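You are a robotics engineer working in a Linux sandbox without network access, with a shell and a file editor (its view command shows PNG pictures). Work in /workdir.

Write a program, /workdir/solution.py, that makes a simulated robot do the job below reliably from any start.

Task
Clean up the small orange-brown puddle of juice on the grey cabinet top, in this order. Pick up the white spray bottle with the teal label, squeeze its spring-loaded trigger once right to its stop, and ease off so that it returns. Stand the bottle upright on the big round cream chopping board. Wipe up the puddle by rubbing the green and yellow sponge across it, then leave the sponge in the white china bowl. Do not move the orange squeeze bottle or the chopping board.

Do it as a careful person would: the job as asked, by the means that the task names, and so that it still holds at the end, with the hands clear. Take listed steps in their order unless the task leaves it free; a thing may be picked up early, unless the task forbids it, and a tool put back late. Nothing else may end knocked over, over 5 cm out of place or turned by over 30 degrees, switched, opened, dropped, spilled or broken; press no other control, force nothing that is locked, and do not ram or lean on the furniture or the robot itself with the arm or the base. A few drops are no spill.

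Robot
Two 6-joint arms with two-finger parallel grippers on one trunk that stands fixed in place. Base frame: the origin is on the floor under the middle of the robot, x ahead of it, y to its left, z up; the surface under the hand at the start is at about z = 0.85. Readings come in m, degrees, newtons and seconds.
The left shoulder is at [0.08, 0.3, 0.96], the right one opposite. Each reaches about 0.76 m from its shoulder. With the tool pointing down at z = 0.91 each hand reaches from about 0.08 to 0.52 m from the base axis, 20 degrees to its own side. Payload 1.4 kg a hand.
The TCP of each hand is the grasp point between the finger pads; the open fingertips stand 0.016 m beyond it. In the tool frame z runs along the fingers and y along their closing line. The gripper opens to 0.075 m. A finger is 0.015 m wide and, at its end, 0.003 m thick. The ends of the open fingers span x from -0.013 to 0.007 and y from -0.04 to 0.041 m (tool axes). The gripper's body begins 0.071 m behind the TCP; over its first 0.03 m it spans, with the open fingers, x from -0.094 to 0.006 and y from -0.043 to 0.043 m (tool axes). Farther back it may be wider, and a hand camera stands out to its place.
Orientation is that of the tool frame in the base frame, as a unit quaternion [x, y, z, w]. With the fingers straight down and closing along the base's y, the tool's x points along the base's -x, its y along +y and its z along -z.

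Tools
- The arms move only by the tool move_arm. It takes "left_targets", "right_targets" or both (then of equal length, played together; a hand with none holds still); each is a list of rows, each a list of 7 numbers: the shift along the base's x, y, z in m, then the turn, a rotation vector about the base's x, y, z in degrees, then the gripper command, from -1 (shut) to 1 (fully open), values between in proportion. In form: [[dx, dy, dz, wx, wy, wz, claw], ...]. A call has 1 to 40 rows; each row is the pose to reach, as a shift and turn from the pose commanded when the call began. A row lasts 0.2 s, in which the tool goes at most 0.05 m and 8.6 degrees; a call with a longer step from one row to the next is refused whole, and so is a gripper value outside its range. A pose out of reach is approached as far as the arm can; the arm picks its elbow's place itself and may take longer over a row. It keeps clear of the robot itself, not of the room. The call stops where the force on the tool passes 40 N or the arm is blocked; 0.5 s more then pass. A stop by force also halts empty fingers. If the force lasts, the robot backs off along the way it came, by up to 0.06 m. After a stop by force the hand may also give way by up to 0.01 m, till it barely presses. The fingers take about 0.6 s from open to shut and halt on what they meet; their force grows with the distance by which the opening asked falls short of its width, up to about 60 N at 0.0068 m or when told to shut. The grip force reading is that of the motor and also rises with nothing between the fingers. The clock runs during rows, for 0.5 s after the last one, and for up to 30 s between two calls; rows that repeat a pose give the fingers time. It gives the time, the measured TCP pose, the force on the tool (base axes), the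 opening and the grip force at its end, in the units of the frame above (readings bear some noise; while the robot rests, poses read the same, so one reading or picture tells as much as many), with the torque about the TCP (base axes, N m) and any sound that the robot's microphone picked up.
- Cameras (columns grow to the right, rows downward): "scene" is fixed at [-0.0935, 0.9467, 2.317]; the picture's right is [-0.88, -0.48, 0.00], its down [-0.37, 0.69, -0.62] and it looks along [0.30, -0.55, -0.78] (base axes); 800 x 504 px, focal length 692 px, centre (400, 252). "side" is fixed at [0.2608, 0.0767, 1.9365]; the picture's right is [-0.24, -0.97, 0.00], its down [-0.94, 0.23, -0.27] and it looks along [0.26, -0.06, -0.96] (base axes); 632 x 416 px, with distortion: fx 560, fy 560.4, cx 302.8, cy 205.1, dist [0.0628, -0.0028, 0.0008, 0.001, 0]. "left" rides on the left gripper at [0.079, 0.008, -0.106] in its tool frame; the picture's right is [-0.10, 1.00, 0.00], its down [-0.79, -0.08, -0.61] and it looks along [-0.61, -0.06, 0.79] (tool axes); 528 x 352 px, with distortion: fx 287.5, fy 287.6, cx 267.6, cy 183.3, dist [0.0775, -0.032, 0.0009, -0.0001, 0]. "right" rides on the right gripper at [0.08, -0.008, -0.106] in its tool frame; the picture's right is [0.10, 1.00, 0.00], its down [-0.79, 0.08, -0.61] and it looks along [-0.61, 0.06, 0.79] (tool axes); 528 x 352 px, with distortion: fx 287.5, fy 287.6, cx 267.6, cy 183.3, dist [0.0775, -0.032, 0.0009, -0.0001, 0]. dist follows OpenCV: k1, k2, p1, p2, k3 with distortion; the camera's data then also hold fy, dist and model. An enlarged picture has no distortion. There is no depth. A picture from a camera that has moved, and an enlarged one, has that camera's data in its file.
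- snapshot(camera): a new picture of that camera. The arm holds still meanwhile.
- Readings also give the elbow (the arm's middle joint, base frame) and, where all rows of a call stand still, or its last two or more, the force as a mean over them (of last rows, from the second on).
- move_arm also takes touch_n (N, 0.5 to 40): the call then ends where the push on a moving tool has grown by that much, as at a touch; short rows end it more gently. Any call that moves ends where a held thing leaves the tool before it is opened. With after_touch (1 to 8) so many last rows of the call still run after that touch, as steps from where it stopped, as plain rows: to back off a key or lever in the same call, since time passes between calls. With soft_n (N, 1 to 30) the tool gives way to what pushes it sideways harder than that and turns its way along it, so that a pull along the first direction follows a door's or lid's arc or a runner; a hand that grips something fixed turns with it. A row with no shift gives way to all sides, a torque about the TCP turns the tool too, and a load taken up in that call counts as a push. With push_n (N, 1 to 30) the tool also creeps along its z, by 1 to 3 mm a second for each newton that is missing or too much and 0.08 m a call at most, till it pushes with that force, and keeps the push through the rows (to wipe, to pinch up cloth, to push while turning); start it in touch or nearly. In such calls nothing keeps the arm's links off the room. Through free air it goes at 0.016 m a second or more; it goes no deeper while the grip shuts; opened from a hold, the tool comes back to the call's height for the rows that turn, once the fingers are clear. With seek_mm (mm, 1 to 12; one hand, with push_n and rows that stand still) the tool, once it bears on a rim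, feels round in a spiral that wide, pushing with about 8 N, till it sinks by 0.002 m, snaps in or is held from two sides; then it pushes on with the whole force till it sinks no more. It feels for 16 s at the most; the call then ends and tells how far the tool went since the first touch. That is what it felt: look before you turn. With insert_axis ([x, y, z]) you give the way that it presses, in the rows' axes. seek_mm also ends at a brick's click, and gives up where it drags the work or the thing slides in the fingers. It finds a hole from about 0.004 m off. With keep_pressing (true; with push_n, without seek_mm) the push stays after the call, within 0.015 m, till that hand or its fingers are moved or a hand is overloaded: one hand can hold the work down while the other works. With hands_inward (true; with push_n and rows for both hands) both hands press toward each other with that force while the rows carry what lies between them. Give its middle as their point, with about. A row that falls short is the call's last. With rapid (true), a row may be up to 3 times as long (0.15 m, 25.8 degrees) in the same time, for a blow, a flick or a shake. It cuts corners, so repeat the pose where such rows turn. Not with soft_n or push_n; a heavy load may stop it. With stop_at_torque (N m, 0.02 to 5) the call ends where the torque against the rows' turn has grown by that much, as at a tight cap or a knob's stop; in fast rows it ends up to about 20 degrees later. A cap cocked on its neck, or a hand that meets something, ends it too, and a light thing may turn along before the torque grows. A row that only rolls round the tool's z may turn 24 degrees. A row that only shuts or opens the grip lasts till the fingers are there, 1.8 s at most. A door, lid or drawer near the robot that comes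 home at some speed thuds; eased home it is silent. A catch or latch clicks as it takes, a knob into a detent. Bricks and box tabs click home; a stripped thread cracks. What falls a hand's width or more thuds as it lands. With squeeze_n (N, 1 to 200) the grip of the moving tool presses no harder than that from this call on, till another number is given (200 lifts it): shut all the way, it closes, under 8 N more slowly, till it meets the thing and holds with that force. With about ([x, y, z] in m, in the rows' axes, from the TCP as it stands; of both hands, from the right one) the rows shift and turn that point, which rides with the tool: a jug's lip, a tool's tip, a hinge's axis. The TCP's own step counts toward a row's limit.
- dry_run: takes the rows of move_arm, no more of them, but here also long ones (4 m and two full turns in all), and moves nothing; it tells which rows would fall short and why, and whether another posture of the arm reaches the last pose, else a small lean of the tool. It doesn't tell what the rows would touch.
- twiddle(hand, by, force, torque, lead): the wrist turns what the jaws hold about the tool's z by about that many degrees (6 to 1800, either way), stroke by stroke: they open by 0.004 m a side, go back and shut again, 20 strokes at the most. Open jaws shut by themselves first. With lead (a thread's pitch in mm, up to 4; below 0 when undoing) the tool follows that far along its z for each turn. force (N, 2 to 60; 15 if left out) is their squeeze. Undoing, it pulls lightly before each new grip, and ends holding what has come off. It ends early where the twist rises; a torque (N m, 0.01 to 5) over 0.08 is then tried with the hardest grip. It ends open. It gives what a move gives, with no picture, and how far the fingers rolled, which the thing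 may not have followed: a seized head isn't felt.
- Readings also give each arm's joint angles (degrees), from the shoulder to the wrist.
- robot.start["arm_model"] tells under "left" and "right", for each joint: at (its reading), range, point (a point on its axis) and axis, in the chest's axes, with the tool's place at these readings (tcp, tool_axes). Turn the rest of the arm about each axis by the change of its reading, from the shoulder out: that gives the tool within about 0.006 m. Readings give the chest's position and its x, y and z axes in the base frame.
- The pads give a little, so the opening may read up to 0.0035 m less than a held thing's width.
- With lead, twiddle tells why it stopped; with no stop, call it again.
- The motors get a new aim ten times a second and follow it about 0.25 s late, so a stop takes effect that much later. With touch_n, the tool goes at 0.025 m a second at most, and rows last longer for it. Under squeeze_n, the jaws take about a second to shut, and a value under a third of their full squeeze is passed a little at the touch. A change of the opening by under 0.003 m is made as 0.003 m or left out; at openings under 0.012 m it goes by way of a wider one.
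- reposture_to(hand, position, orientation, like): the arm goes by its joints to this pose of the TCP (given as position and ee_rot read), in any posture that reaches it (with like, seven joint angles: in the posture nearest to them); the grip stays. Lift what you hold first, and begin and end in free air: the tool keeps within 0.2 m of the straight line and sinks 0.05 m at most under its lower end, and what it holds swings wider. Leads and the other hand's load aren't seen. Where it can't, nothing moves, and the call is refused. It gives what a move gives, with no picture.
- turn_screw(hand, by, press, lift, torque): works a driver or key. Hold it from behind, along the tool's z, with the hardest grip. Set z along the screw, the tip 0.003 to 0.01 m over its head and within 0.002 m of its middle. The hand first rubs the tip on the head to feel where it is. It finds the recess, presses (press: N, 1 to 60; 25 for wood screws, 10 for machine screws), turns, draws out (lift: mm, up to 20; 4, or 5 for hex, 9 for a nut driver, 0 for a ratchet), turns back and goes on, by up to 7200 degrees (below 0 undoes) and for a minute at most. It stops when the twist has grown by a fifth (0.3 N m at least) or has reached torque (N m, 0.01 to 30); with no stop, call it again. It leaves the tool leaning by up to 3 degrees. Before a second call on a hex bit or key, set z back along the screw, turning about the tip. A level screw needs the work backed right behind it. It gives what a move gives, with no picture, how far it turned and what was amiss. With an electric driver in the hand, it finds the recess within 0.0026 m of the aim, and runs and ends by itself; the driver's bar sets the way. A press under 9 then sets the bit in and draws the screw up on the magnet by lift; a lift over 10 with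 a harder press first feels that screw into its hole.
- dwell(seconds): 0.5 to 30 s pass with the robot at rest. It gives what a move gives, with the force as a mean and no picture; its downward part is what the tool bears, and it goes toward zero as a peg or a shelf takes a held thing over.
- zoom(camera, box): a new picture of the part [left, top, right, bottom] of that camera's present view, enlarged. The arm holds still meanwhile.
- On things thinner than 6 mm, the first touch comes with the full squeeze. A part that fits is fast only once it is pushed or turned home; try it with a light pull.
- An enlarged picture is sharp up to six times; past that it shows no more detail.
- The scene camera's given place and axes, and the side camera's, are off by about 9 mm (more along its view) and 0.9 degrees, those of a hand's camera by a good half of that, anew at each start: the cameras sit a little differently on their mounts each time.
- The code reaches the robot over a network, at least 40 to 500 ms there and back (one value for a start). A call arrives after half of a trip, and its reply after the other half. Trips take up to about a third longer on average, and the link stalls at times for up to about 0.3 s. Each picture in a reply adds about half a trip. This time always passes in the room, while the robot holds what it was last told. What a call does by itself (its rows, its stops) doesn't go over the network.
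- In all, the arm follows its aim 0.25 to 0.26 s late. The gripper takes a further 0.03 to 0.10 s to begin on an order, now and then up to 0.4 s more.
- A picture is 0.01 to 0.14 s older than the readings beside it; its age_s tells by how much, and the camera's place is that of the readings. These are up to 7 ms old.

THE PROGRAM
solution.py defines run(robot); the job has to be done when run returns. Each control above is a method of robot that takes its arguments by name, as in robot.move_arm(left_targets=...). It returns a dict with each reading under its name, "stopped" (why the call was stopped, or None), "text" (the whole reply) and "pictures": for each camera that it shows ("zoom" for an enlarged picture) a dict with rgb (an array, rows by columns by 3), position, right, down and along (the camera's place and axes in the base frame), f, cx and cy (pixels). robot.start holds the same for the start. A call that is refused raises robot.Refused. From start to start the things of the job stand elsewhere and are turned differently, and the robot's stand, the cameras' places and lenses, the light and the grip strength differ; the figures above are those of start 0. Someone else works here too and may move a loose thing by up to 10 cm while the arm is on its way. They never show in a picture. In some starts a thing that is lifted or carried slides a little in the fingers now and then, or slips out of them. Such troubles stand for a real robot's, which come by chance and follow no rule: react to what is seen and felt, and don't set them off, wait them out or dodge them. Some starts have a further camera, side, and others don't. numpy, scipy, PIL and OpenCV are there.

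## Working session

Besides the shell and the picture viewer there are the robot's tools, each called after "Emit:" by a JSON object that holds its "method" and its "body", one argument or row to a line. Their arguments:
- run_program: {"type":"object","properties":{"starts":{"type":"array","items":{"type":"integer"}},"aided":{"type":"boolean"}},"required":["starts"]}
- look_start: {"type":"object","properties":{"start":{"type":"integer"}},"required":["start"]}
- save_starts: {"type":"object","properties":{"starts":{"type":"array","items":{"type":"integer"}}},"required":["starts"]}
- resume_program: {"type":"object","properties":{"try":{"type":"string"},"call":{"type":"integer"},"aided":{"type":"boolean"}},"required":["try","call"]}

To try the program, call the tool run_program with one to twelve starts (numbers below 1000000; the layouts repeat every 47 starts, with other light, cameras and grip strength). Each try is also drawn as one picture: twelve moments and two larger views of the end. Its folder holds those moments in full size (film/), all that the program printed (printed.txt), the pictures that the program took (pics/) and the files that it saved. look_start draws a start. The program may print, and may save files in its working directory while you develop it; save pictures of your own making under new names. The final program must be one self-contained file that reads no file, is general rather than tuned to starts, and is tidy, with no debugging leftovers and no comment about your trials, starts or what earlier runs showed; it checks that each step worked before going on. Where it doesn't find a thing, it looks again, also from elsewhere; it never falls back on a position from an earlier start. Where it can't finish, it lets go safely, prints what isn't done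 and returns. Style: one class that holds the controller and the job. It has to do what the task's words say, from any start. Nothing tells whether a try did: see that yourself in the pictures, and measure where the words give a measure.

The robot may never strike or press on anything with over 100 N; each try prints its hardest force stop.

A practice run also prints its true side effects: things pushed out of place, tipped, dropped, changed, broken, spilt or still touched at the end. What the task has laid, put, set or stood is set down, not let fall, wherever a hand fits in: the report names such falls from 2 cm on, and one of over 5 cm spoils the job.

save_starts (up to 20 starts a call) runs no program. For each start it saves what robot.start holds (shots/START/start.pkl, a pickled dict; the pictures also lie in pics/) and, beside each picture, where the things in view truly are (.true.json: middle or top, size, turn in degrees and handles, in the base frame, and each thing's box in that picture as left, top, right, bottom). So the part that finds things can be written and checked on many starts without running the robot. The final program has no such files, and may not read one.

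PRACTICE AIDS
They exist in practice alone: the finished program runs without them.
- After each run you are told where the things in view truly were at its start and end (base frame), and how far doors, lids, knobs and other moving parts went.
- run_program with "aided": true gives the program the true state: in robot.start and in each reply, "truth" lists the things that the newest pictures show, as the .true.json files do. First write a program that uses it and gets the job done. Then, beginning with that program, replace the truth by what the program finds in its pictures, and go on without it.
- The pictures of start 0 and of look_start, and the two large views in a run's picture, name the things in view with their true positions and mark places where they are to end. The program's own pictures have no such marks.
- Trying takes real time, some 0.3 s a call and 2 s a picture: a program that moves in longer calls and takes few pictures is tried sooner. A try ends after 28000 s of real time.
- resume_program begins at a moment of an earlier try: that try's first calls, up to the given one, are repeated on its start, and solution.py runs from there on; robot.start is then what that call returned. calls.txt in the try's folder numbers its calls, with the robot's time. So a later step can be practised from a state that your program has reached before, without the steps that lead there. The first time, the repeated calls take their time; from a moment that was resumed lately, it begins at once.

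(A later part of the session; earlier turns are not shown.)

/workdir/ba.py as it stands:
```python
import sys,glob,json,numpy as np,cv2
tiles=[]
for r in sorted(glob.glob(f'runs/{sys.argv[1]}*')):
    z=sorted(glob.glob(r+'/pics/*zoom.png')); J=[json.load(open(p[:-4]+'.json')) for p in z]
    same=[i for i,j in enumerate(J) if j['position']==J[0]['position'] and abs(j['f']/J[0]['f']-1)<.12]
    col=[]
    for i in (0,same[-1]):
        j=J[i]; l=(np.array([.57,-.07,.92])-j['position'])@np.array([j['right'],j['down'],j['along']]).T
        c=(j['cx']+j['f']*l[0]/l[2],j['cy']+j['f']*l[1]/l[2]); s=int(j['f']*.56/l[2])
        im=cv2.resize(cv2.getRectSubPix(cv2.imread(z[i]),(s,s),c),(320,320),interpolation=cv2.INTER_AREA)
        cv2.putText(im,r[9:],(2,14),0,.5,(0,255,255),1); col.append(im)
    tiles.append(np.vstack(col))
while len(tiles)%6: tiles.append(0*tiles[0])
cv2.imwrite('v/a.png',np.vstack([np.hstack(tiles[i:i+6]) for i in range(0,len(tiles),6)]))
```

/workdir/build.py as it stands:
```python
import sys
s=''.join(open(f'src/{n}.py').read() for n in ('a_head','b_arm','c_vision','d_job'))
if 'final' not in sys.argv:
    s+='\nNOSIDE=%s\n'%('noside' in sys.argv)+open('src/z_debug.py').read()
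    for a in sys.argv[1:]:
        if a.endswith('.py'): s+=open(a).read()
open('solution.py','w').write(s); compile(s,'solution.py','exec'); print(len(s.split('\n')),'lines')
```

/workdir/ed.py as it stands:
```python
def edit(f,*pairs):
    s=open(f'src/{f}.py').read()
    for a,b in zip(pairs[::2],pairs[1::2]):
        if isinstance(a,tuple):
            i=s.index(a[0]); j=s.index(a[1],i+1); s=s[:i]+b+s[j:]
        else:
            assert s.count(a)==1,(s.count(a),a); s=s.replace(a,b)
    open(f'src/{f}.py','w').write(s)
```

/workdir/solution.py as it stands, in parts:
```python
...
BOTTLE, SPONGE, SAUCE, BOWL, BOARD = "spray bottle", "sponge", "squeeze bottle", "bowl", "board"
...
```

Emit:
{"method": "run_program", "body": {
  "starts": [120,111],
  "aided": true
}}

```text
start 120: the program ran to its end; ended at 235 s after 127 calls; force stops 0; side effects: none; picture: runs/043_start120/film.png
truly, at the start (base frame, m): spray bottle middle [0.632, -0.057, 0.985], turned -134.0 degrees; spray bottle trigger middle [0.657, -0.031, 1.075], turned to -0.0 degrees (shut 0.0, open 20.0); chopping board middle [0.643, 0.228, 0.858], turned 176.0 degrees; sponge middle [0.479, -0.198, 0.867]; china bowl middle [0.722, -0.281, 0.878], turned 59.0 degrees; chilli squeeze bottle middle [0.492, -0.315, 0.956], turned 46.0 degrees; cabinet drawer middle [0.549, 0.233, 0.688], slid to 0.0 (shut 0.0, open 0.26); sink scraper middle [0.628, 0.496, 0.859], turned -88.0 degrees; freezer door middle [0.337, -0.665, 1.005], turned to 0.0 degrees (shut 0.0, open 110.0)
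truly, at the end (base frame, m): spray bottle middle [0.588, 0.168, 1.001], turned -131.0 degrees; spray bottle trigger middle [0.612, 0.196, 1.092], turned to -0.0 degrees (shut 0.0, open 20.0); chopping board middle [0.643, 0.228, 0.858], turned 176.0 degrees; sponge middle [0.726, -0.278, 0.877]; china bowl middle [0.721, -0.28, 0.878], turned 57.0 degrees; chilli squeeze bottle middle [0.492, -0.315, 0.956], turned 46.0 degrees; spice jar middle [0.463, -0.478, 1.28], turned -118.0 degrees; spice jar middle [0.515, -0.446, 1.278], turned -115.0 degrees; spice jar lid middle [0.463, -0.478, 1.327], turned -118.0 degrees; spice jar lid middle [0.515, -0.446, 1.323], turned -115.0 degrees; spice jar middle [0.442, -0.54, 1.278], turned -132.0 degrees; spice jar lid middle [0.442, -0.54, 1.323], turned -132.0 degrees; spice jar middle [0.522, -0.522, 1.28], turned -120.0 degrees; freezer door middle [0.337, -0.665, 1.005], turned to 0.0 degrees (shut 0.0, open 110.0); spice jar middle [0.57, -0.483, 1.284], turned -110.0 degrees
truly, parts that move: spray bottle trigger turns from 0 (shut) to 20 (open) degrees: -0 at the start, -0 to 20 on the way, -0 at the end; cabinet drawer slides from 0 (shut) to 260 (open) mm: 0 at the start, 0 to 0 on the way, 0 at the end; freezer door turns from 0 (shut) to 110 (open) degrees: 0 at the start, 0 to 0 on the way, 0 at the end; tall cabinet door turns from 0 (shut) to 88 (open) degrees: 0 at the start, 0 to 0 on the way, 0 at the end
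The job is done.

start 111: the program ran to its end; ended at 189 s after 121 calls; force stops 0; side effects: none; picture: runs/043_start111/film.png
truly, at the start (base frame, m): spray bottle middle [0.649, -0.125, 0.985], turned -63.0 degrees; spray bottle trigger middle [0.632, -0.092, 1.075], turned to -0.0 degrees (shut 0.0, open 20.0); chopping board middle [0.677, 0.193, 0.858], turned 94.0 degrees; sponge middle [0.507, -0.254, 0.866]; china bowl middle [0.684, -0.355, 0.878], turned 78.0 degrees; chilli squeeze bottle middle [0.485, -0.407, 0.956], turned 82.0 degrees; cabinet drawer middle [0.549, 0.183, 0.688], slid to 0.0 (shut 0.0, open 0.26); sink scraper middle [0.628, 0.446, 0.859], turned -88.0 degrees; dish soap bottle middle [0.782, 0.482, 0.957], turned -40.0 degrees; tall cabinet door middle [0.444, -0.221, 0.466], turned to 0.0 degrees (shut 0.0, open 88.0); freezer door middle [0.337, -0.715, 1.005], turned to 0.0 degrees (shut 0.0, open 110.0)
truly, at the end (base frame, m): spray bottle middle [0.608, 0.166, 1.001], turned 39.0 degrees; spray bottle trigger middle [0.579, 0.143, 1.091], turned to -0.0 degrees (shut 0.0, open 20.0); chopping board middle [0.677, 0.193, 0.858], turned 94.0 degrees; sponge middle [0.688, -0.356, 0.877]; china bowl middle [0.684, -0.355, 0.878], turned 78.0 degrees; chilli squeeze bottle middle [0.485, -0.407, 0.956], turned 82.0 degrees; spice jar middle [0.463, -0.528, 1.28], turned -118.0 degrees; spice jar middle [0.515, -0.496, 1.278], turned -115.0 degrees; spice jar lid middle [0.515, -0.496, 1.323], turned -115.0 degrees; spice jar lid middle [0.463, -0.528, 1.327], turned -118.0 degrees; sink scraper middle [0.628, 0.446, 0.859], turned -88.0 degrees
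truly, parts that move: spray bottle trigger turns from 0 (shut) to 20 (open) degrees: -0 at the start, -0 to 20 on the way, -0 at the end; cabinet drawer slides from 0 (shut) to 260 (open) mm: 0 at the start, 0 to 0 on the way, 0 at the end; tall cabinet door turns from 0 (shut) to 88 (open) degrees: 0 at the start, 0 to 0 on the way, 0 at the end; freezer door turns from 0 (shut) to 110 (open) degrees: 0 at the start, 0 to 0 on the way, 0 at the end; sink tap knob turns from 0 (shut) to 120 (open) degrees: 0 at the start, 0 to 0 on the way, 0 at the end
The job is done.
```

```bash
cd /workdir && python t9.py 43 | cut -c1-190 | grep "', 0)"; python - <<'E'
from ed import edit
edit('d_job',
'''SIGHT = {BOTTLE: (23, 32), SPONGE: (20, 25)}  # how far above the tool's z it should see a thing, in turn
''',
'''SIGHT = {BOTTLE: (24, 32),                  # how far above the tool's z that camera should see a thing:
         SPONGE: (20, 25)}                  # at first, and after a miss
''')
E
python build.py final && cp solution.py old/final_044.py && cp -r src old/src_044 && python -c "import solution" && tail -4 solution.py && awk 'length>120' solution.py | wc -l; grep -c "_so\b\|DEBUG" solution.py
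```

```text
('pick_bottle', 0) 6 none 0 exp row [101. 105. 112. 157.] seen row [ 87.  97. 126. 173.] col [261. 282.] score [0.7  0.7  0.78]
('squeeze_trigger', 0) 6 none 0 exp row [104. 106. 111. 161.] seen row [ 40.  42.  71. 126.] col [262. 318.] score [0.68 0.68 0.72]
('pick_sponge', 0) 6 none 0 exp row [ 93.  93. 105. 123.] seen row [108. 108. 125. 140.] col [251. 264.] score [0.93 0.93 0.94]
1564 lines


def run(robot):
    Cleaner(robot).work()
0
0
```

Emit:
{"method": "run_program", "body": {
  "starts": [129,130,131,132,133,134,135,136,137,139,140,141],
  "aided": false
}}

```text
start 129: the program ran to its end; ended at 170 s after 96 calls; force stops 0; side effects: none; picture: runs/044_start129/film.png
truly, at the start (base frame, m): spray bottle middle [0.651, -0.058, 0.985], turned -17.0 degrees; spray bottle trigger middle [0.616, -0.047, 1.075], turned to -0.0 degrees (shut 0.0, open 20.0); chopping board middle [0.638, 0.246, 0.858], turned 4.0 degrees; sponge middle [0.508, -0.188, 0.866]; china bowl middle [0.715, -0.271, 0.878], turned -156.0 degrees; chilli squeeze bottle middle [0.49, -0.346, 0.956], turned -124.0 degrees; cabinet drawer middle [0.549, 0.233, 0.688], slid to 0.0 (shut 0.0, open 0.26); sink scraper middle [0.628, 0.496, 0.859], turned -88.0 degrees; freezer door middle [0.337, -0.665, 1.005], turned to 0.0 degrees (shut 0.0, open 110.0)
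truly, at the end (base frame, m): spray bottle middle [0.643, 0.246, 1.001], turned -16.0 degrees; spray bottle trigger middle [0.608, 0.256, 1.092], turned to -0.0 degrees (shut 0.0, open 20.0); chopping board middle [0.638, 0.246, 0.858], turned 4.0 degrees; sponge middle [0.72, -0.27, 0.877]; china bowl middle [0.715, -0.271, 0.878], turned -156.0 degrees; chilli squeeze bottle middle [0.49, -0.346, 0.956], turned -124.0 degrees; spice jar middle [0.463, -0.478, 1.28], turned -118.0 degrees; spice jar middle [0.515, -0.446, 1.278], turned -115.0 degrees; spice jar lid middle [0.463, -0.478, 1.327], turned -118.0 degrees; spice jar lid middle [0.515, -0.446, 1.323], turned -115.0 degrees; spice jar middle [0.442, -0.54, 1.278], turned -132.0 degrees; spice jar middle [0.522, -0.522, 1.28], turned -120.0 degrees; spice jar middle [0.57, -0.483, 1.284], turned -110.0 degrees; freezer door middle [0.337, -0.665, 1.005], turned to 0.0 degrees (shut 0.0, open 110.0)
truly, parts that move: spray bottle trigger turns from 0 (shut) to 20 (open) degrees: -0 at the start, -0 to 20 on the way, -0 at the end; cabinet drawer slides from 0 (shut) to 260 (open) mm: 0 at the start, 0 to 0 on the way, 0 at the end; freezer door turns from 0 (shut) to 110 (open) degrees: 0 at the start, 0 to 0 on the way, 0 at the end; sink tap knob turns from 0 (shut) to 120 (open) degrees: 0 at the start, 0 to 0 on the way, 0 at the end; tall cabinet door turns from 0 (shut) to 88 (open) degrees: 0 at the start, 0 to 0 on the way, 0 at the end
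The job is done.

start 130: the program ran to its end; ended at 184 s after 92 calls; force stops 0; side effects: none; picture: runs/044_start130/film.png
truly, at the start (base frame, m): spray bottle middle [0.656, -0.124, 0.985], turned -179.0 degrees; spray bottle trigger middle [0.693, -0.123, 1.075], turned to -0.0 degrees (shut 0.0, open 20.0); chopping board middle [0.582, 0.197, 0.858], turned -3.0 degrees; sponge middle [0.502, -0.249, 0.866]; china bowl middle [0.718, -0.274, 0.878], turned 112.0 degrees; chilli squeeze bottle middle [0.463, -0.386, 0.956], turned -70.0 degrees; cabinet drawer middle [0.549, 0.183, 0.688], slid to 0.0 (shut 0.0, open 0.26); sink scraper middle [0.628, 0.446, 0.859], turned -88.0 degrees; dish soap bottle middle [0.782, 0.482, 0.957], turned -40.0 degrees; freezer door middle [0.337, -0.715, 1.005], turned to 0.0 degrees (shut 0.0, open 110.0); tall cabinet door middle [0.444, -0.221, 0.466], turned to 0.0 degrees (shut 0.0, open 88.0)
truly, at the end (base frame, m): spray bottle middle [0.554, 0.154, 1.001], turned -139.0 degrees; spray bottle trigger middle [0.582, 0.178, 1.092], turned to -0.0 degrees (shut 0.0, open 20.0); chopping board middle [0.582, 0.197, 0.858], turned -3.0 degrees; sponge middle [0.721, -0.274, 0.875]; china bowl middle [0.718, -0.274, 0.878], turned 112.0 degrees; chilli squeeze bottle middle [0.463, -0.386, 0.956], turned -70.0 degrees; spice jar middle [0.463, -0.528, 1.28], turned -118.0 degrees; spice jar middle [0.515, -0.496, 1.278], turned -115.0 degrees; sink scraper middle [0.628, 0.446, 0.859], turned -88.0 degrees; spice jar lid middle [0.515, -0.496, 1.323], turned -115.0 degrees; spice jar lid middle [0.463, -0.528, 1.327], turned -118.0 degrees; cabinet drawer middle [0.549, 0.183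, 0.688], slid to 0.0 (shut 0.0, open 0.26)
truly, parts that move: spray bottle trigger turns from 0 (shut) to 20 (open) degrees: -0 at the start, -0 to 20 on the way, -0 at the end; cabinet drawer slides from 0 (shut) to 260 (open) mm: 0 at the start, 0 to 0 on the way, 0 at the end; freezer door turns from 0 (shut) to 110 (open) degrees: 0 at the start, 0 to 0 on the way, 0 at the end; tall cabinet door turns from 0 (shut) to 88 (open) degrees: 0 at the start, 0 to 0 on the way, 0 at the end; sink tap knob turns from 0 (shut) to 120 (open) degrees: 0 at the start, 0 to 0 on the way, 0 at the end
The job is done.

start 131: the program ran to its end; ended at 193 s after 87 calls; force stops 0; side effects: none; picture: runs/044_start131/film.png
truly, at the start (base frame, m): spray bottle middle [0.641, -0.089, 0.985], turned -17.0 degrees; spray bottle trigger middle [0.606, -0.078, 1.075], turned to -0.0 degrees (shut 0.0, open 20.0); chopping board middle [0.601, 0.202, 0.858], turned 93.0 degrees; sponge middle [0.494, -0.212, 0.866]; china bowl middle [0.71, -0.256, 0.878], turned 169.0 degrees; chilli squeeze bottle middle [0.492, -0.318, 0.956], turned 116.0 degrees; cabinet drawer middle [0.549, 0.233, 0.688], slid to 0.0 (shut 0.0, open 0.26); sink scraper middle [0.628, 0.496, 0.859], turned -88.0 degrees; freezer door middle [0.337, -0.665, 1.005], turned to 0.0 degrees (shut 0.0, open 110.0)
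truly, at the end (base frame, m): spray bottle middle [0.562, 0.167, 1.001], turned 41.0 degrees; spray bottle trigger middle [0.534, 0.143, 1.092], turned to -0.0 degrees (shut 0.0, open 20.0); chopping board middle [0.601, 0.202, 0.858], turned 93.0 degrees; sponge middle [0.714, -0.26, 0.877]; china bowl middle [0.71, -0.256, 0.878], turned 169.0 degrees; chilli squeeze bottle middle [0.492, -0.318, 0.956], turned 116.0 degrees; spice jar middle [0.463, -0.478, 1.28], turned -118.0 degrees; spice jar middle [0.515, -0.446, 1.278], turned -115.0 degrees; spice jar lid middle [0.463, -0.478, 1.327], turned -118.0 degrees; spice jar lid middle [0.515, -0.446, 1.323], turned -115.0 degrees; spice jar middle [0.442, -0.54, 1.278], turned -132.0 degrees; spice jar lid middle [0.442, -0.54, 1.323], turned -132.0 degrees; spice jar middle [0.522, -0.522, 1.28], turned -120.0 degrees; spice jar middle [0.57, -0.483, 1.284], turned -110.0 degrees; freezer door middle [0.337, -0.665, 1.005], turned to 0.0 degrees (shut 0.0, open 110.0)
truly, parts that move: spray bottle trigger turns from 0 (shut) to 20 (open) degrees: -0 at the start, -0 to 20 on the way, -0 at the end; cabinet drawer slides from 0 (shut) to 260 (open) mm: 0 at the start, 0 to 0 on the way, 0 at the end; freezer door turns from 0 (shut) to 110 (open) degrees: 0 at the start, 0 to 0 on the way, 0 at the end; tall cabinet door turns from 0 (shut) to 88 (open) degrees: 0 at the start, 0 to 0 on the way, 0 at the end
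The job is done.

start 132: the program ran to its end; ended at 209 s after 94 calls; force stops 0; side effects: none; picture: runs/044_start132/film.png
truly, at the start (base frame, m): spray bottle middle [0.607, -0.07, 0.985], turned 145.0 degrees; spray bottle trigger middle [0.637, -0.091, 1.075], turned to -0.0 degrees (shut 0.0, open 20.0); chopping board middle [0.542, 0.205, 0.858], turned 99.0 degrees; sponge middle [0.454, -0.24, 0.866]; china bowl middle [0.61, -0.253, 0.878], turned -12.0 degrees; chilli squeeze bottle middle [0.449, -0.329, 0.955], turned -166.0 degrees; cabinet drawer middle [0.499, 0.233, 0.688], slid to 0.0 (shut 0.0, open 0.26); sink scraper middle [0.578, 0.496, 0.859], turned -88.0 degrees; dish soap bottle middle [0.732, 0.532, 0.957], turned -40.0 degrees; tall cabinet door middle [0.394, -0.171, 0.466], turned to 0.0 degrees (shut 0.0, open 88.0)
truly, at the end (base frame, m): spray bottle middle [0.53, 0.194, 1.001], turned 141.0 degrees; spray bottle trigger middle [0.559, 0.171, 1.091], turned to -0.0 degrees (shut 0.0, open 20.0); chopping board middle [0.542, 0.205, 0.858], turned 99.0 degrees; sponge middle [0.614, -0.253, 0.876]; china bowl middle [0.61, -0.253, 0.878], turned -12.0 degrees; chilli squeeze bottle middle [0.449, -0.329, 0.955], turned -166.0 degrees; spice jar middle [0.465, -0.446, 1.278], turned -115.0 degrees; spice jar middle [0.413, -0.478, 1.28], turned -118.0 degrees; spice jar lid middle [0.465, -0.446, 1.323], turned -115.0 degrees; spice jar lid middle [0.413, -0.478, 1.327], turned -118.0 degrees; spice jar middle [0.392, -0.54, 1.278], turned -132.0 degrees; cabinet drawer middle [0.499, 0.233, 0.688], slid to 0.0 (shut 0.0, open 0.26); spice jar middle [0.52, -0.483, 1.284], turned -110.0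 degrees; spice jar middle [0.472, -0.522, 1.28], turned -120.0 degrees; sink scraper middle [0.578, 0.496, 0.859], turned -88.0 degrees; spice jar lid middle [0.392, -0.54, 1.323], turned -132.0 degrees
truly, parts that move: spray bottle trigger turns from 0 (shut) to 20 (open) degrees: -0 at the start, -0 to 20 on the way, -0 at the end; cabinet drawer slides from 0 (shut) to 260 (open) mm: 0 at the start, 0 to 0 on the way, 0 at the end; tall cabinet door turns from 0 (shut) to 88 (open) degrees: 0 at the start, 0 to 0 on the way, 0 at the end; sink tap knob turns from 0 (shut) to 120 (open) degrees: 0 at the start, 0 to 0 on the way, 0 at the end; freezer door turns from 0 (shut) to 110 (open) degrees: 0 at the start, 0 to 0 on the way, 0 at the end
The job is done.

start 133: the program ran to its end; ended at 136 s after 81 calls; force stops 0; side effects: bench sponge was laid on the spill, not wiped over it; picture: runs/044_start133/film.png
truly, at the start (base frame, m): spray bottle middle [0.647, -0.053, 0.985], turned -4.0 degrees; spray bottle trigger middle [0.61, -0.05, 1.075], turned to -0.0 degrees (shut 0.0, open 20.0); chopping board middle [0.623, 0.22, 0.858], turned 79.0 degrees; sponge middle [0.56, -0.202, 0.866]; china bowl middle [0.741, -0.24, 0.878], turned 101.0 degrees; chilli squeeze bottle middle [0.506, -0.313, 0.955], turned -3.0 degrees; cabinet drawer middle [0.549, 0.233, 0.688], slid to 0.0 (shut 0.0, open 0.26); sink scraper middle [0.628, 0.496, 0.859], turned -88.0 degrees; freezer door middle [0.337, -0.665, 1.005], turned to 0.0 degrees (shut 0.0, open 110.0)
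truly, at the end (base frame, m): spray bottle middle [0.573, 0.17, 1.001], turned 40.0 degrees; spray bottle trigger middle [0.544, 0.147, 1.092], turned to -0.0 degrees (shut 0.0, open 20.0); chopping board middle [0.623, 0.22, 0.858], turned 79.0 degrees; sponge middle [0.557, -0.203, 0.866]; china bowl middle [0.741, -0.24, 0.878], turned 101.0 degrees; chilli squeeze bottle middle [0.506, -0.313, 0.955], turned -3.0 degrees; spice jar middle [0.463, -0.478, 1.28], turned -118.0 degrees; spice jar middle [0.515, -0.446, 1.278], turned -115.0 degrees; spice jar lid middle [0.463, -0.478, 1.327], turned -118.0 degrees; spice jar lid middle [0.515, -0.446, 1.323], turned -115.0 degrees; spice jar middle [0.442, -0.54, 1.278], turned -132.0 degrees; spice jar lid middle [0.442, -0.54, 1.323], turned -132.0 degrees; spice jar middle [0.522, -0.522, 1.28], turned -120.0 degrees; spice jar middle [0.57, -0.483, 1.284], turned -110.0 degrees; freezer door middle [0.337, -0.665, 1.005], turned to 0.0 degrees (shut 0.0, open 110.0)
truly, parts that move: spray bottle trigger turns from 0 (shut) to 20 (open) degrees: -0 at the start, -0 to 20 on the way, -0 at the end; cabinet drawer slides from 0 (shut) to 260 (open) mm: 0 at the start, 0 to 0 on the way, 0 at the end; freezer door turns from 0 (shut) to 110 (open) degrees: 0 at the start, 0 to 0 on the way, 0 at the end; tall cabinet door turns from 0 (shut) to 88 (open) degrees: 0 at the start, 0 to 0 on the way, 0 at the end
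Stopping: the puddle is out of reach
Not done: wipe up the puddle; leave the sponge in the bowl.

start 134: the program ran to its end; ended at 162 s after 88 calls; force stops 0; side effects: none; picture: runs/044_start134/film.png
truly, at the start (base frame, m): spray bottle middle [0.639, -0.077, 0.985], turned -66.0 degrees; spray bottle trigger middle [0.624, -0.043, 1.075], turned to -0.0 degrees (shut 0.0, open 20.0); chopping board middle [0.633, 0.203, 0.858], turned 8.0 degrees; sponge middle [0.488, -0.248, 0.867]; china bowl middle [0.683, -0.261, 0.878], turned 55.0 degrees; chilli squeeze bottle middle [0.489, -0.355, 0.956], turned 117.0 degrees; cabinet drawer middle [0.549, 0.233, 0.688], slid to 0.0 (shut 0.0, open 0.26); sink scraper middle [0.628, 0.496, 0.859], turned -88.0 degrees; freezer door middle [0.337, -0.665, 1.005], turned to 0.0 degrees (shut 0.0, open 110.0)
truly, at the end (base frame, m): spray bottle middle [0.635, 0.198, 1.001], turned -48.0 degrees; spray bottle trigger middle [0.611, 0.225, 1.092], turned to -0.0 degrees (shut 0.0, open 20.0); chopping board middle [0.633, 0.203, 0.858], turned 8.0 degrees; sponge middle [0.687, -0.26, 0.876]; china bowl middle [0.683, -0.261, 0.878], turned 55.0 degrees; chilli squeeze bottle middle [0.489, -0.355, 0.956], turned 117.0 degrees; spice jar middle [0.463, -0.478, 1.28], turned -118.0 degrees; spice jar middle [0.515, -0.446, 1.278], turned -115.0 degrees; spice jar lid middle [0.463, -0.478, 1.327], turned -118.0 degrees; spice jar lid middle [0.515, -0.446, 1.323], turned -115.0 degrees; spice jar middle [0.442, -0.54, 1.278], turned -132.0 degrees; spice jar lid middle [0.442, -0.54, 1.323], turned -132.0 degrees; spice jar middle [0.522, -0.522, 1.28], turned -120.0 degrees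; freezer door middle [0.337, -0.665, 1.005], turned to 0.0 degrees (shut 0.0, open 110.0); spice jar middle [0.57, -0.483, 1.284], turned -110.0 degrees
truly, parts that move: spray bottle trigger turns from 0 (shut) to 20 (open) degrees: -0 at the start, -0 to 20 on the way, -0 at the end; cabinet drawer slides from 0 (shut) to 260 (open) mm: 0 at the start, 0 to 0 on the way, 0 at the end; freezer door turns from 0 (shut) to 110 (open) degrees: 0 at the start, 0 to 0 on the way, 0 at the end; sink tap knob turns from 0 (shut) to 120 (open) degrees: 0 at the start, 0 to 0 on the way, 0 at the end; tall cabinet door turns from 0 (shut) to 88 (open) degrees: 0 at the start, 0 to 0 on the way, 0 at the end
The job is done.

start 135: the program ran to its end; ended at 172 s after 88 calls; force stops 0; side effects: none; picture: runs/044_start135/film.png
truly, at the start (base frame, m): spray bottle middle [0.625, -0.077, 0.985], turned -90.0 degrees; spray bottle trigger middle [0.625, -0.041, 1.075], turned to -0.0 degrees (shut 0.0, open 20.0); chopping board middle [0.645, 0.202, 0.858], turned -10.0 degrees; sponge middle [0.479, -0.219, 0.867]; china bowl middle [0.722, -0.277, 0.878], turned -24.0 degrees; chilli squeeze bottle middle [0.46, -0.354, 0.956], turned 159.0 degrees; cabinet drawer middle [0.549, 0.233, 0.688], slid to 0.0 (shut 0.0, open 0.26); sink scraper middle [0.628, 0.496, 0.859], turned -88.0 degrees; freezer door middle [0.337, -0.665, 1.005], turned to 0.0 degrees (shut 0.0, open 110.0)
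truly, at the end (base frame, m): spray bottle middle [0.601, 0.149, 1.001], turned -130.0 degrees; spray bottle trigger middle [0.625, 0.177, 1.092], turned to -0.0 degrees (shut 0.0, open 20.0); chopping board middle [0.645, 0.202, 0.858], turned -10.0 degrees; sponge middle [0.726, -0.277, 0.876]; china bowl middle [0.722, -0.277, 0.878], turned -23.0 degrees; chilli squeeze bottle middle [0.46, -0.354, 0.956], turned 159.0 degrees; spice jar middle [0.463, -0.478, 1.28], turned -118.0 degrees; spice jar middle [0.515, -0.446, 1.278], turned -115.0 degrees; spice jar lid middle [0.463, -0.478, 1.327], turned -118.0 degrees; spice jar lid middle [0.515, -0.446, 1.323], turned -115.0 degrees; spice jar middle [0.442, -0.54, 1.278], turned -132.0 degrees; spice jar middle [0.522, -0.522, 1.28], turned -120.0 degrees; spice jar lid middle [0.442, -0.54, 1.323], turned -132.0 degrees; freezer door middle [0.337, -0.665, 1.005], turned to 0.0 degrees (shut 0.0, open 110.0); spice jar middle [0.57, -0.483, 1.284], turned -110.0 degrees; cabinet drawer middle [0.549, 0.233, 0.688], slid to 0.0 (shut 0.0, open 0.26)
truly, parts that move: spray bottle trigger turns from 0 (shut) to 20 (open) degrees: -0 at the start, -0 to 20 on the way, -0 at the end; cabinet drawer slides from 0 (shut) to 260 (open) mm: 0 at the start, 0 to 0 on the way, 0 at the end; freezer door turns from 0 (shut) to 110 (open) degrees: 0 at the start, 0 to 0 on the way, 0 at the end; tall cabinet door turns from 0 (shut) to 88 (open) degrees: 0 at the start, 0 to 0 on the way, 0 at the end
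The job is done.

start 136: the program ran to its end; ended at 158 s after 83 calls; force stops 0; side effects: none; picture: runs/044_start136/film.png
truly, at the start (base frame, m): spray bottle middle [0.588, -0.121, 0.985], turned 152.0 degrees; spray bottle trigger middle [0.621, -0.138, 1.075], turned to -0.0 degrees (shut 0.0, open 20.0); chopping board middle [0.561, 0.136, 0.858], turned -178.0 degrees; sponge middle [0.455, -0.246, 0.866]; china bowl middle [0.67, -0.309, 0.878], turned 125.0 degrees; chilli squeeze bottle middle [0.494, -0.372, 0.955], turned 115.0 degrees; cabinet drawer middle [0.499, 0.183, 0.688], slid to 0.0 (shut 0.0, open 0.26); sink scraper middle [0.578, 0.446, 0.859], turned -88.0 degrees; dish soap bottle middle [0.732, 0.482, 0.957], turned -40.0 degrees; freezer door middle [0.287, -0.715, 1.005], turned to 0.0 degrees (shut 0.0, open 110.0); tall cabinet door middle [0.394, -0.221, 0.466], turned to 0.0 degrees (shut 0.0, open 88.0)
truly, at the end (base frame, m): spray bottle middle [0.553, 0.115, 1.001], turned -154.0 degrees; spray bottle trigger middle [0.586, 0.131, 1.092], turned to -0.0 degrees (shut 0.0, open 20.0); chopping board middle [0.561, 0.136, 0.858], turned -178.0 degrees; sponge middle [0.674, -0.303, 0.877]; china bowl middle [0.67, -0.309, 0.878], turned 125.0 degrees; chilli squeeze bottle middle [0.494, -0.372, 0.955], turned 115.0 degrees; sink scraper middle [0.578, 0.446, 0.859], turned -88.0 degrees; spice jar middle [0.465, -0.496, 1.278], turned -115.0 degrees; spice jar middle [0.413, -0.528, 1.28], turned -118.0 degrees; spice jar lid middle [0.465, -0.496, 1.323], turned -115.0 degrees; cabinet drawer middle [0.499, 0.183, 0.688], slid to 0.0 (shut 0.0, open 0.26); spice jar lid middle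 [0.413, -0.528, 1.327], turned -118.0 degrees; spice jar middle [0.392, -0.59, 1.278], turned -132.0 degrees; spice jar middle [0.52, -0.533, 1.284], turned -110.0 degrees
truly, parts that move: spray bottle trigger turns from 0 (shut) to 20 (open) degrees: -0 at the start, -0 to 20 on the way, -0 at the end; cabinet drawer slides from 0 (shut) to 260 (open) mm: 0 at the start, 0 to 0 on the way, 0 at the end; freezer door turns from 0 (shut) to 110 (open) degrees: 0 at the start, 0 to 0 on the way, 0 at the end; tall cabinet door turns from 0 (shut) to 88 (open) degrees: 0 at the start, 0 to 0 on the way, 0 at the end; sink tap knob turns from 0 (shut) to 120 (open) degrees: 0 at the start, 0 to 0 on the way, 0 at the end
The job is done.

start 137: the program ran to its end; ended at 187 s after 94 calls; force stops 0; side effects: none; picture: runs/044_start137/film.png
truly, at the start (base frame, m): spray bottle middle [0.602, -0.08, 0.985], turned -22.0 degrees; spray bottle trigger middle [0.568, -0.067, 1.075], turned to -0.0 degrees (shut 0.0, open 20.0); chopping board middle [0.535, 0.185, 0.858], turned -90.0 degrees; sponge middle [0.478, -0.219, 0.866]; china bowl middle [0.648, -0.241, 0.878], turned 106.0 degrees; chilli squeeze bottle middle [0.456, -0.314, 0.955], turned 144.0 degrees; cabinet drawer middle [0.499, 0.233, 0.688], slid to 0.0 (shut 0.0, open 0.26); sink scraper middle [0.578, 0.496, 0.859], turned -88.0 degrees; dish soap bottle middle [0.732, 0.532, 0.957], turned -40.0 degrees; tall cabinet door middle [0.394, -0.171, 0.466], turned to 0.0 degrees (shut 0.0, open 88.0)
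truly, at the end (base frame, m): spray bottle middle [0.535, 0.157, 1.001], turned 41.0 degrees; spray bottle trigger middle [0.507, 0.133, 1.092], turned to -0.0 degrees (shut 0.0, open 20.0); chopping board middle [0.535, 0.185, 0.858], turned -90.0 degrees; sponge middle [0.653, -0.24, 0.877]; china bowl middle [0.648, -0.241, 0.878], turned 106.0 degrees; chilli squeeze bottle middle [0.456, -0.314, 0.955], turned 144.0 degrees; spice jar middle [0.465, -0.446, 1.278], turned -115.0 degrees; spice jar middle [0.413, -0.478, 1.28], turned -118.0 degrees; spice jar lid middle [0.465, -0.446, 1.323], turned -115.0 degrees; spice jar lid middle [0.413, -0.478, 1.327], turned -118.0 degrees; spice jar middle [0.52, -0.483, 1.284], turned -110.0 degrees; cabinet drawer middle [0.499, 0.233, 0.688], slid to 0.0 (shut 0.0, open 0.26); sink scraper middle [0.578, 0.496, 0.859], turned -88.0 degrees; spice jar lid middle [0.472, -0.522, 1.327], turned -120.0 degrees; spice jar lid middle [0.52, -0.483, 1.335], turned -110.0 degrees
truly, parts that move: spray bottle trigger turns from 0 (shut) to 20 (open) degrees: -0 at the start, -0 to 20 on the way, -0 at the end; cabinet drawer slides from 0 (shut) to 260 (open) mm: 0 at the start, 0 to 0 on the way, 0 at the end; tall cabinet door turns from 0 (shut) to 88 (open) degrees: 0 at the start, 0 to 0 on the way, 0 at the end; freezer door turns from 0 (shut) to 110 (open) degrees: 0 at the start, 0 to 0 on the way, 0 at the end
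The job is done.

start 139: the program ran to its end; ended at 176 s after 81 calls; force stops 0; side effects: none; picture: runs/044_start139/film.png
truly, at the start (base frame, m): spray bottle middle [0.675, -0.077, 0.985], turned -90.0 degrees; spray bottle trigger middle [0.675, -0.041, 1.075], turned to -0.0 degrees (shut 0.0, open 20.0); chopping board middle [0.702, 0.186, 0.858], turned 85.0 degrees; sponge middle [0.538, -0.242, 0.867]; china bowl middle [0.705, -0.23, 0.878], turned -90.0 degrees; chilli squeeze bottle middle [0.639, -0.357, 0.955], turned -74.0 degrees; cabinet drawer middle [0.599, 0.233, 0.688], slid to 0.0 (shut 0.0, open 0.26); sink scraper middle [0.678, 0.496, 0.859], turned -88.0 degrees; freezer door middle [0.387, -0.665, 1.005], turned to 0.0 degrees (shut 0.0, open 110.0); tall cabinet door middle [0.494, -0.171, 0.466], turned to 0.0 degrees (shut 0.0, open 88.0); spice jar middle [0.513, -0.478, 1.28], turned -118.0 degrees
truly, at the end (base frame, m): spray bottle middle [0.646, 0.145, 1.001], turned -142.0 degrees; spray bottle trigger middle [0.674, 0.167, 1.091], turned to -0.0 degrees (shut 0.0, open 20.0); chopping board middle [0.702, 0.186, 0.858], turned 85.0 degrees; sponge middle [0.708, -0.23, 0.875]; china bowl middle [0.705, -0.23, 0.878], turned -90.0 degrees; chilli squeeze bottle middle [0.639, -0.357, 0.955], turned -74.0 degrees; spice jar middle [0.513, -0.478, 1.28], turned -118.0 degrees; spice jar middle [0.565, -0.446, 1.278], turned -115.0 degrees; spice jar lid middle [0.513, -0.478, 1.327], turned -118.0 degrees; spice jar middle [0.492, -0.54, 1.278], turned -132.0 degrees; spice jar lid middle [0.565, -0.446, 1.323], turned -115.0 degrees
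truly, parts that move: spray bottle trigger turns from 0 (shut) to 20 (open) degrees: -0 at the start, -0 to 20 on the way, -0 at the end; cabinet drawer slides from 0 (shut) to 260 (open) mm: 0 at the start, 0 to 0 on the way, 0 at the end; freezer door turns from 0 (shut) to 110 (open) degrees: 0 at the start, 0 to 0 on the way, 0 at the end; tall cabinet door turns from 0 (shut) to 88 (open) degrees: 0 at the start, 0 to 0 on the way, 0 at the end
The job is done.

start 140: the program ran to its end; ended at 167 s after 92 calls; force stops 0; side effects: none; picture: runs/044_start140/film.png
truly, at the start (base frame, m): spray bottle middle [0.583, -0.057, 0.985], turned 150.0 degrees; spray bottle trigger middle [0.615, -0.075, 1.075], turned to -0.0 degrees (shut 0.0, open 20.0); chopping board middle [0.583, 0.224, 0.858], turned -166.0 degrees; sponge middle [0.484, -0.22, 0.866]; china bowl middle [0.707, -0.205, 0.878], turned -3.0 degrees; chilli squeeze bottle middle [0.44, -0.327, 0.956], turned -179.0 degrees; cabinet drawer middle [0.499, 0.233, 0.688], slid to 0.0 (shut 0.0, open 0.26); sink scraper middle [0.578, 0.496, 0.859], turned -88.0 degrees; dish soap bottle middle [0.732, 0.532, 0.957], turned -40.0 degrees; tall cabinet door middle [0.394, -0.171, 0.466], turned to 0.0 degrees (shut 0.0, open 88.0)
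truly, at the end (base frame, m): spray bottle middle [0.587, 0.22, 1.001], turned 142.0 degrees; spray bottle trigger middle [0.616, 0.198, 1.092], turned to -0.0 degrees (shut 0.0, open 20.0); chopping board middle [0.583, 0.224, 0.858], turned -166.0 degrees; sponge middle [0.71, -0.205, 0.876]; china bowl middle [0.707, -0.205, 0.878], turned -3.0 degrees; chilli squeeze bottle middle [0.44, -0.327, 0.956], turned -179.0 degrees; spice jar middle [0.465, -0.446, 1.278], turned -115.0 degrees; spice jar middle [0.413, -0.478, 1.28], turned -118.0 degrees; spice jar lid middle [0.465, -0.446, 1.323], turned -115.0 degrees; spice jar lid middle [0.413, -0.478, 1.327], turned -118.0 degrees; spice jar middle [0.392, -0.54, 1.278], turned -132.0 degrees; spice jar middle [0.52, -0.483, 1.284], turned -110.0 degrees; spice jar middle [0.472, -0.522, 1.28], turned -120.0 degrees; cabinet drawer middle [0.499, 0.233, 0.688], slid to 0.0 (shut 0.0, open 0.26); sink scraper middle [0.578, 0.496, 0.859], turned -88.0 degrees; spice jar lid middle [0.392, -0.54, 1.323], turned -132.0 degrees
truly, parts that move: spray bottle trigger turns from 0 (shut) to 20 (open) degrees: -0 at the start, -0 to 20 on the way, -0 at the end; cabinet drawer slides from 0 (shut) to 260 (open) mm: 0 at the start, 0 to 0 on the way, 0 at the end; tall cabinet door turns from 0 (shut) to 88 (open) degrees: 0 at the start, 0 to 0 on the way, 0 at the end; sink tap knob turns from 0 (shut) to 120 (open) degrees: 0 at the start, 0 to 0 on the way, 0 at the end
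The job is done.

start 141: the program ran to its end; ended at 161 s after 88 calls; force stops 0; side effects: none; picture: runs/044_start141/film.png
truly, at the start (base frame, m): spray bottle middle [0.597, -0.1, 0.985], turned 72.0 degrees; spray bottle trigger middle [0.586, -0.135, 1.075], turned to -0.0 degrees (shut 0.0, open 20.0); chopping board middle [0.566, 0.255, 0.858], turned 94.0 degrees; sponge middle [0.436, -0.216, 0.867]; china bowl middle [0.621, -0.266, 0.878], turned 85.0 degrees; chilli squeeze bottle middle [0.446, -0.342, 0.956], turned 25.0 degrees; cabinet drawer middle [0.499, 0.233, 0.688], slid to 0.0 (shut 0.0, open 0.26); sink scraper middle [0.578, 0.496, 0.859], turned -88.0 degrees; dish soap bottle middle [0.732, 0.532, 0.957], turned -40.0 degrees; spice jar middle [0.465, -0.446, 1.278], turned -115.0 degrees; freezer door middle [0.287, -0.665, 1.005], turned to 0.0 degrees (shut 0.0, open 110.0); spice jar middle [0.52, -0.483, 1.284], turned -110.0 degrees; spice jar middle [0.413, -0.478, 1.28], turned -118.0 degrees
truly, at the end (base frame, m): spray bottle middle [0.522, 0.218, 1.001], turned 49.0 degrees; spray bottle trigger middle [0.498, 0.191, 1.092], turned to -0.0 degrees (shut 0.0, open 20.0); chopping board middle [0.566, 0.255, 0.858], turned 94.0 degrees; sponge middle [0.64, -0.269, 0.892]; china bowl middle [0.621, -0.266, 0.878], turned 85.0 degrees; chilli squeeze bottle middle [0.446, -0.342, 0.956], turned 25.0 degrees; spice jar middle [0.465, -0.446, 1.278], turned -115.0 degrees; spice jar middle [0.413, -0.478, 1.28], turned -118.0 degrees; spice jar lid middle [0.465, -0.446, 1.323], turned -115.0 degrees; spice jar lid middle [0.413, -0.478, 1.327], turned -118.0 degrees; spice jar middle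 [0.392, -0.54, 1.278], turned -132.0 degrees; spice jar middle [0.52, -0.483, 1.284], turned -110.0 degrees; spice jar middle [0.472, -0.522, 1.28], turned -120.0 degrees; spice jar lid middle [0.392, -0.54, 1.323], turned -132.0 degrees; cabinet drawer middle [0.499, 0.233, 0.688], slid to 0.0 (shut 0.0, open 0.26); spice jar lid middle [0.472, -0.522, 1.327], turned -120.0 degrees
truly, parts that move: spray bottle trigger turns from 0 (shut) to 20 (open) degrees: -0 at the start, -0 to 20 on the way, -0 at the end; cabinet drawer slides from 0 (shut) to 260 (open) mm: 0 at the start, 0 to 0 on the way, 0 at the end; freezer door turns from 0 (shut) to 110 (open) degrees: 0 at the start, 0 to 0 on the way, 0 at the end; sink tap knob turns from 0 (shut) to 120 (open) degrees: 0 at the start, 0 to 0 on the way, 0 at the end; tall cabinet door turns from 0 (shut) to 88 (open) degrees: 0 at the start, 0 to 0 on the way, 0 at the end
The job is done.
```

```bash
cd /workdir && python ba.py 044 && python - <<'E'
import cv2
i=cv2.imread('v/a.png'); cv2.imwrite('v/a.png',cv2.resize(i,None,fx=.8,fy=.8,interpolation=cv2.INTER_AREA))
E
python build.py
```

```text
1674 lines
```

View /workdir/v/a.png

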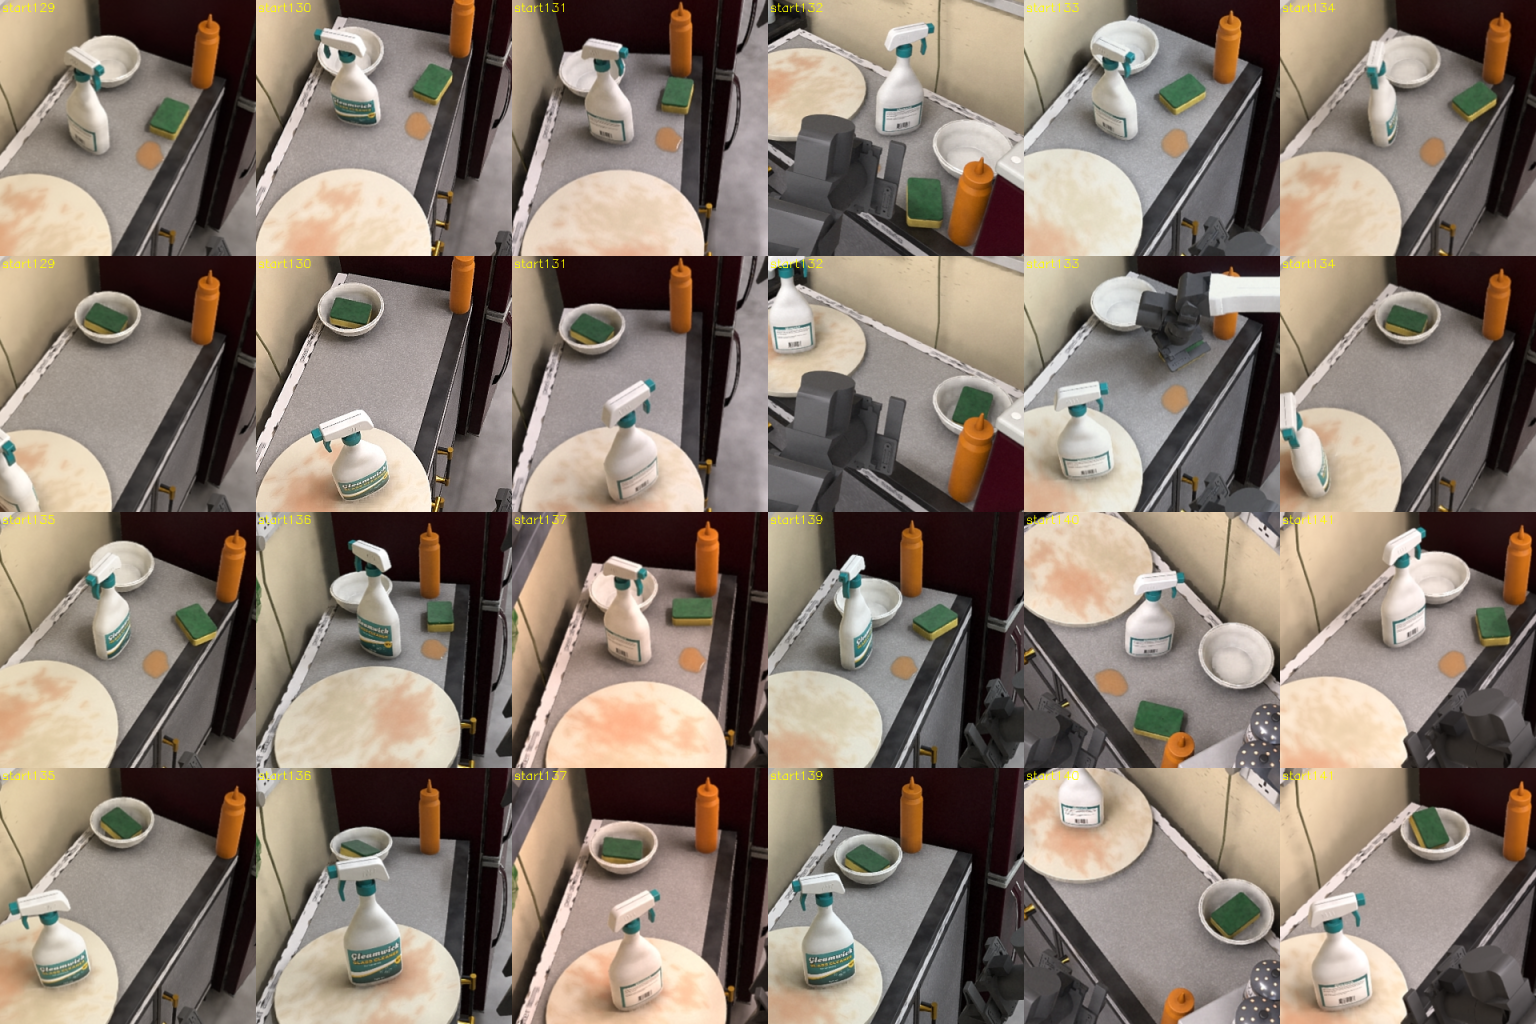

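Emit:
{"method": "run_program", "body": {
  "starts": [133,141],
  "aided": true
}}

```text
start 133: the program ran to its end; ended at 137 s after 85 calls; force stops 0; side effects: bench sponge was laid on the spill, not wiped over it; picture: runs/045_start133/film.png
truly, at the start (base frame, m): spray bottle middle [0.647, -0.053, 0.985], turned -4.0 degrees; spray bottle trigger middle [0.61, -0.05, 1.075], turned to -0.0 degrees (shut 0.0, open 20.0); chopping board middle [0.623, 0.22, 0.858], turned 79.0 degrees; sponge middle [0.56, -0.202, 0.866]; china bowl middle [0.741, -0.24, 0.878], turned 101.0 degrees; chilli squeeze bottle middle [0.506, -0.313, 0.955], turned -3.0 degrees; cabinet drawer middle [0.549, 0.233, 0.688], slid to 0.0 (shut 0.0, open 0.26); sink scraper middle [0.628, 0.496, 0.859], turned -88.0 degrees; freezer door middle [0.337, -0.665, 1.005], turned to 0.0 degrees (shut 0.0, open 110.0)
truly, at the end (base frame, m): spray bottle middle [0.573, 0.172, 1.001], turned 40.0 degrees; spray bottle trigger middle [0.545, 0.148, 1.092], turned to -0.0 degrees (shut 0.0, open 20.0); chopping board middle [0.623, 0.22, 0.858], turned 79.0 degrees; sponge middle [0.561, -0.21, 0.866]; china bowl middle [0.741, -0.24, 0.878], turned 101.0 degrees; chilli squeeze bottle middle [0.506, -0.313, 0.955], turned -3.0 degrees; spice jar middle [0.463, -0.478, 1.28], turned -118.0 degrees; spice jar middle [0.515, -0.446, 1.278], turned -115.0 degrees; spice jar lid middle [0.463, -0.478, 1.327], turned -118.0 degrees; spice jar lid middle [0.515, -0.446, 1.323], turned -115.0 degrees; spice jar middle [0.442, -0.54, 1.278], turned -132.0 degrees; spice jar lid middle [0.442, -0.54, 1.323], turned -132.0 degrees; spice jar middle [0.522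, -0.522, 1.28], turned -120.0 degrees; spice jar middle [0.57, -0.483, 1.284], turned -110.0 degrees; freezer door middle [0.337, -0.665, 1.005], turned to 0.0 degrees (shut 0.0, open 110.0)
truly, parts that move: spray bottle trigger turns from 0 (shut) to 20 (open) degrees: -0 at the start, -0 to 20 on the way, -0 at the end; cabinet drawer slides from 0 (shut) to 260 (open) mm: 0 at the start, 0 to 0 on the way, 0 at the end; freezer door turns from 0 (shut) to 110 (open) degrees: 0 at the start, 0 to 0 on the way, 0 at the end; tall cabinet door turns from 0 (shut) to 88 (open) degrees: 0 at the start, 0 to 0 on the way, 0 at the end
Stopping: the puddle is out of reach
Not done: wipe up the puddle; leave the sponge in the bowl.

start 141: the program ran to its end; ended at 156 s after 84 calls; force stops 0; side effects: none; picture: runs/045_start141/film.png
truly, at the start (base frame, m): spray bottle middle [0.597, -0.1, 0.985], turned 72.0 degrees; spray bottle trigger middle [0.586, -0.135, 1.075], turned to -0.0 degrees (shut 0.0, open 20.0); chopping board middle [0.566, 0.255, 0.858], turned 94.0 degrees; sponge middle [0.436, -0.216, 0.867]; china bowl middle [0.621, -0.266, 0.878], turned 85.0 degrees; chilli squeeze bottle middle [0.446, -0.342, 0.956], turned 25.0 degrees; cabinet drawer middle [0.499, 0.233, 0.688], slid to 0.0 (shut 0.0, open 0.26); sink scraper middle [0.578, 0.496, 0.859], turned -88.0 degrees; dish soap bottle middle [0.732, 0.532, 0.957], turned -40.0 degrees; spice jar middle [0.465, -0.446, 1.278], turned -115.0 degrees; freezer door middle [0.287, -0.665, 1.005], turned to 0.0 degrees (shut 0.0, open 110.0); spice jar middle [0.52, -0.483, 1.284], turned -110.0 degrees; spice jar middle [0.413, -0.478, 1.28], turned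 -118.0 degrees
truly, at the end (base frame, m): spray bottle middle [0.526, 0.218, 1.001], turned 49.0 degrees; spray bottle trigger middle [0.502, 0.19, 1.092], turned to -0.0 degrees (shut 0.0, open 20.0); chopping board middle [0.566, 0.255, 0.858], turned 94.0 degrees; sponge middle [0.64, -0.27, 0.892]; china bowl middle [0.621, -0.266, 0.878], turned 85.0 degrees; chilli squeeze bottle middle [0.446, -0.342, 0.956], turned 25.0 degrees; spice jar middle [0.465, -0.446, 1.278], turned -115.0 degrees; spice jar middle [0.413, -0.478, 1.28], turned -118.0 degrees; spice jar lid middle [0.465, -0.446, 1.323], turned -115.0 degrees; spice jar lid middle [0.413, -0.478, 1.327], turned -118.0 degrees; spice jar middle [0.392, -0.54, 1.278], turned -132.0 degrees; spice jar middle [0.52, -0.483, 1.284], turned -110.0 degrees; spice jar middle [0.472, -0.522, 1.28], turned -120.0 degrees; spice jar lid middle [0.392, -0.54, 1.323], turned -132.0 degrees; cabinet drawer middle [0.499, 0.233, 0.688], slid to 0.0 (shut 0.0, open 0.26); spice jar lid middle [0.472, -0.522, 1.327], turned -120.0 degrees
truly, parts that move: spray bottle trigger turns from 0 (shut) to 20 (open) degrees: -0 at the start, -0 to 20 on the way, -0 at the end; cabinet drawer slides from 0 (shut) to 260 (open) mm: 0 at the start, 0 to 0 on the way, 0 at the end; freezer door turns from 0 (shut) to 110 (open) degrees: 0 at the start, 0 to 0 on the way, 0 at the end; sink tap knob turns from 0 (shut) to 120 (open) degrees: 0 at the start, 0 to 0 on the way, 0 at the end; tall cabinet door turns from 0 (shut) to 88 (open) degrees: 0 at the start, 0 to 0 on the way, 0 at the end
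The job is done.
```

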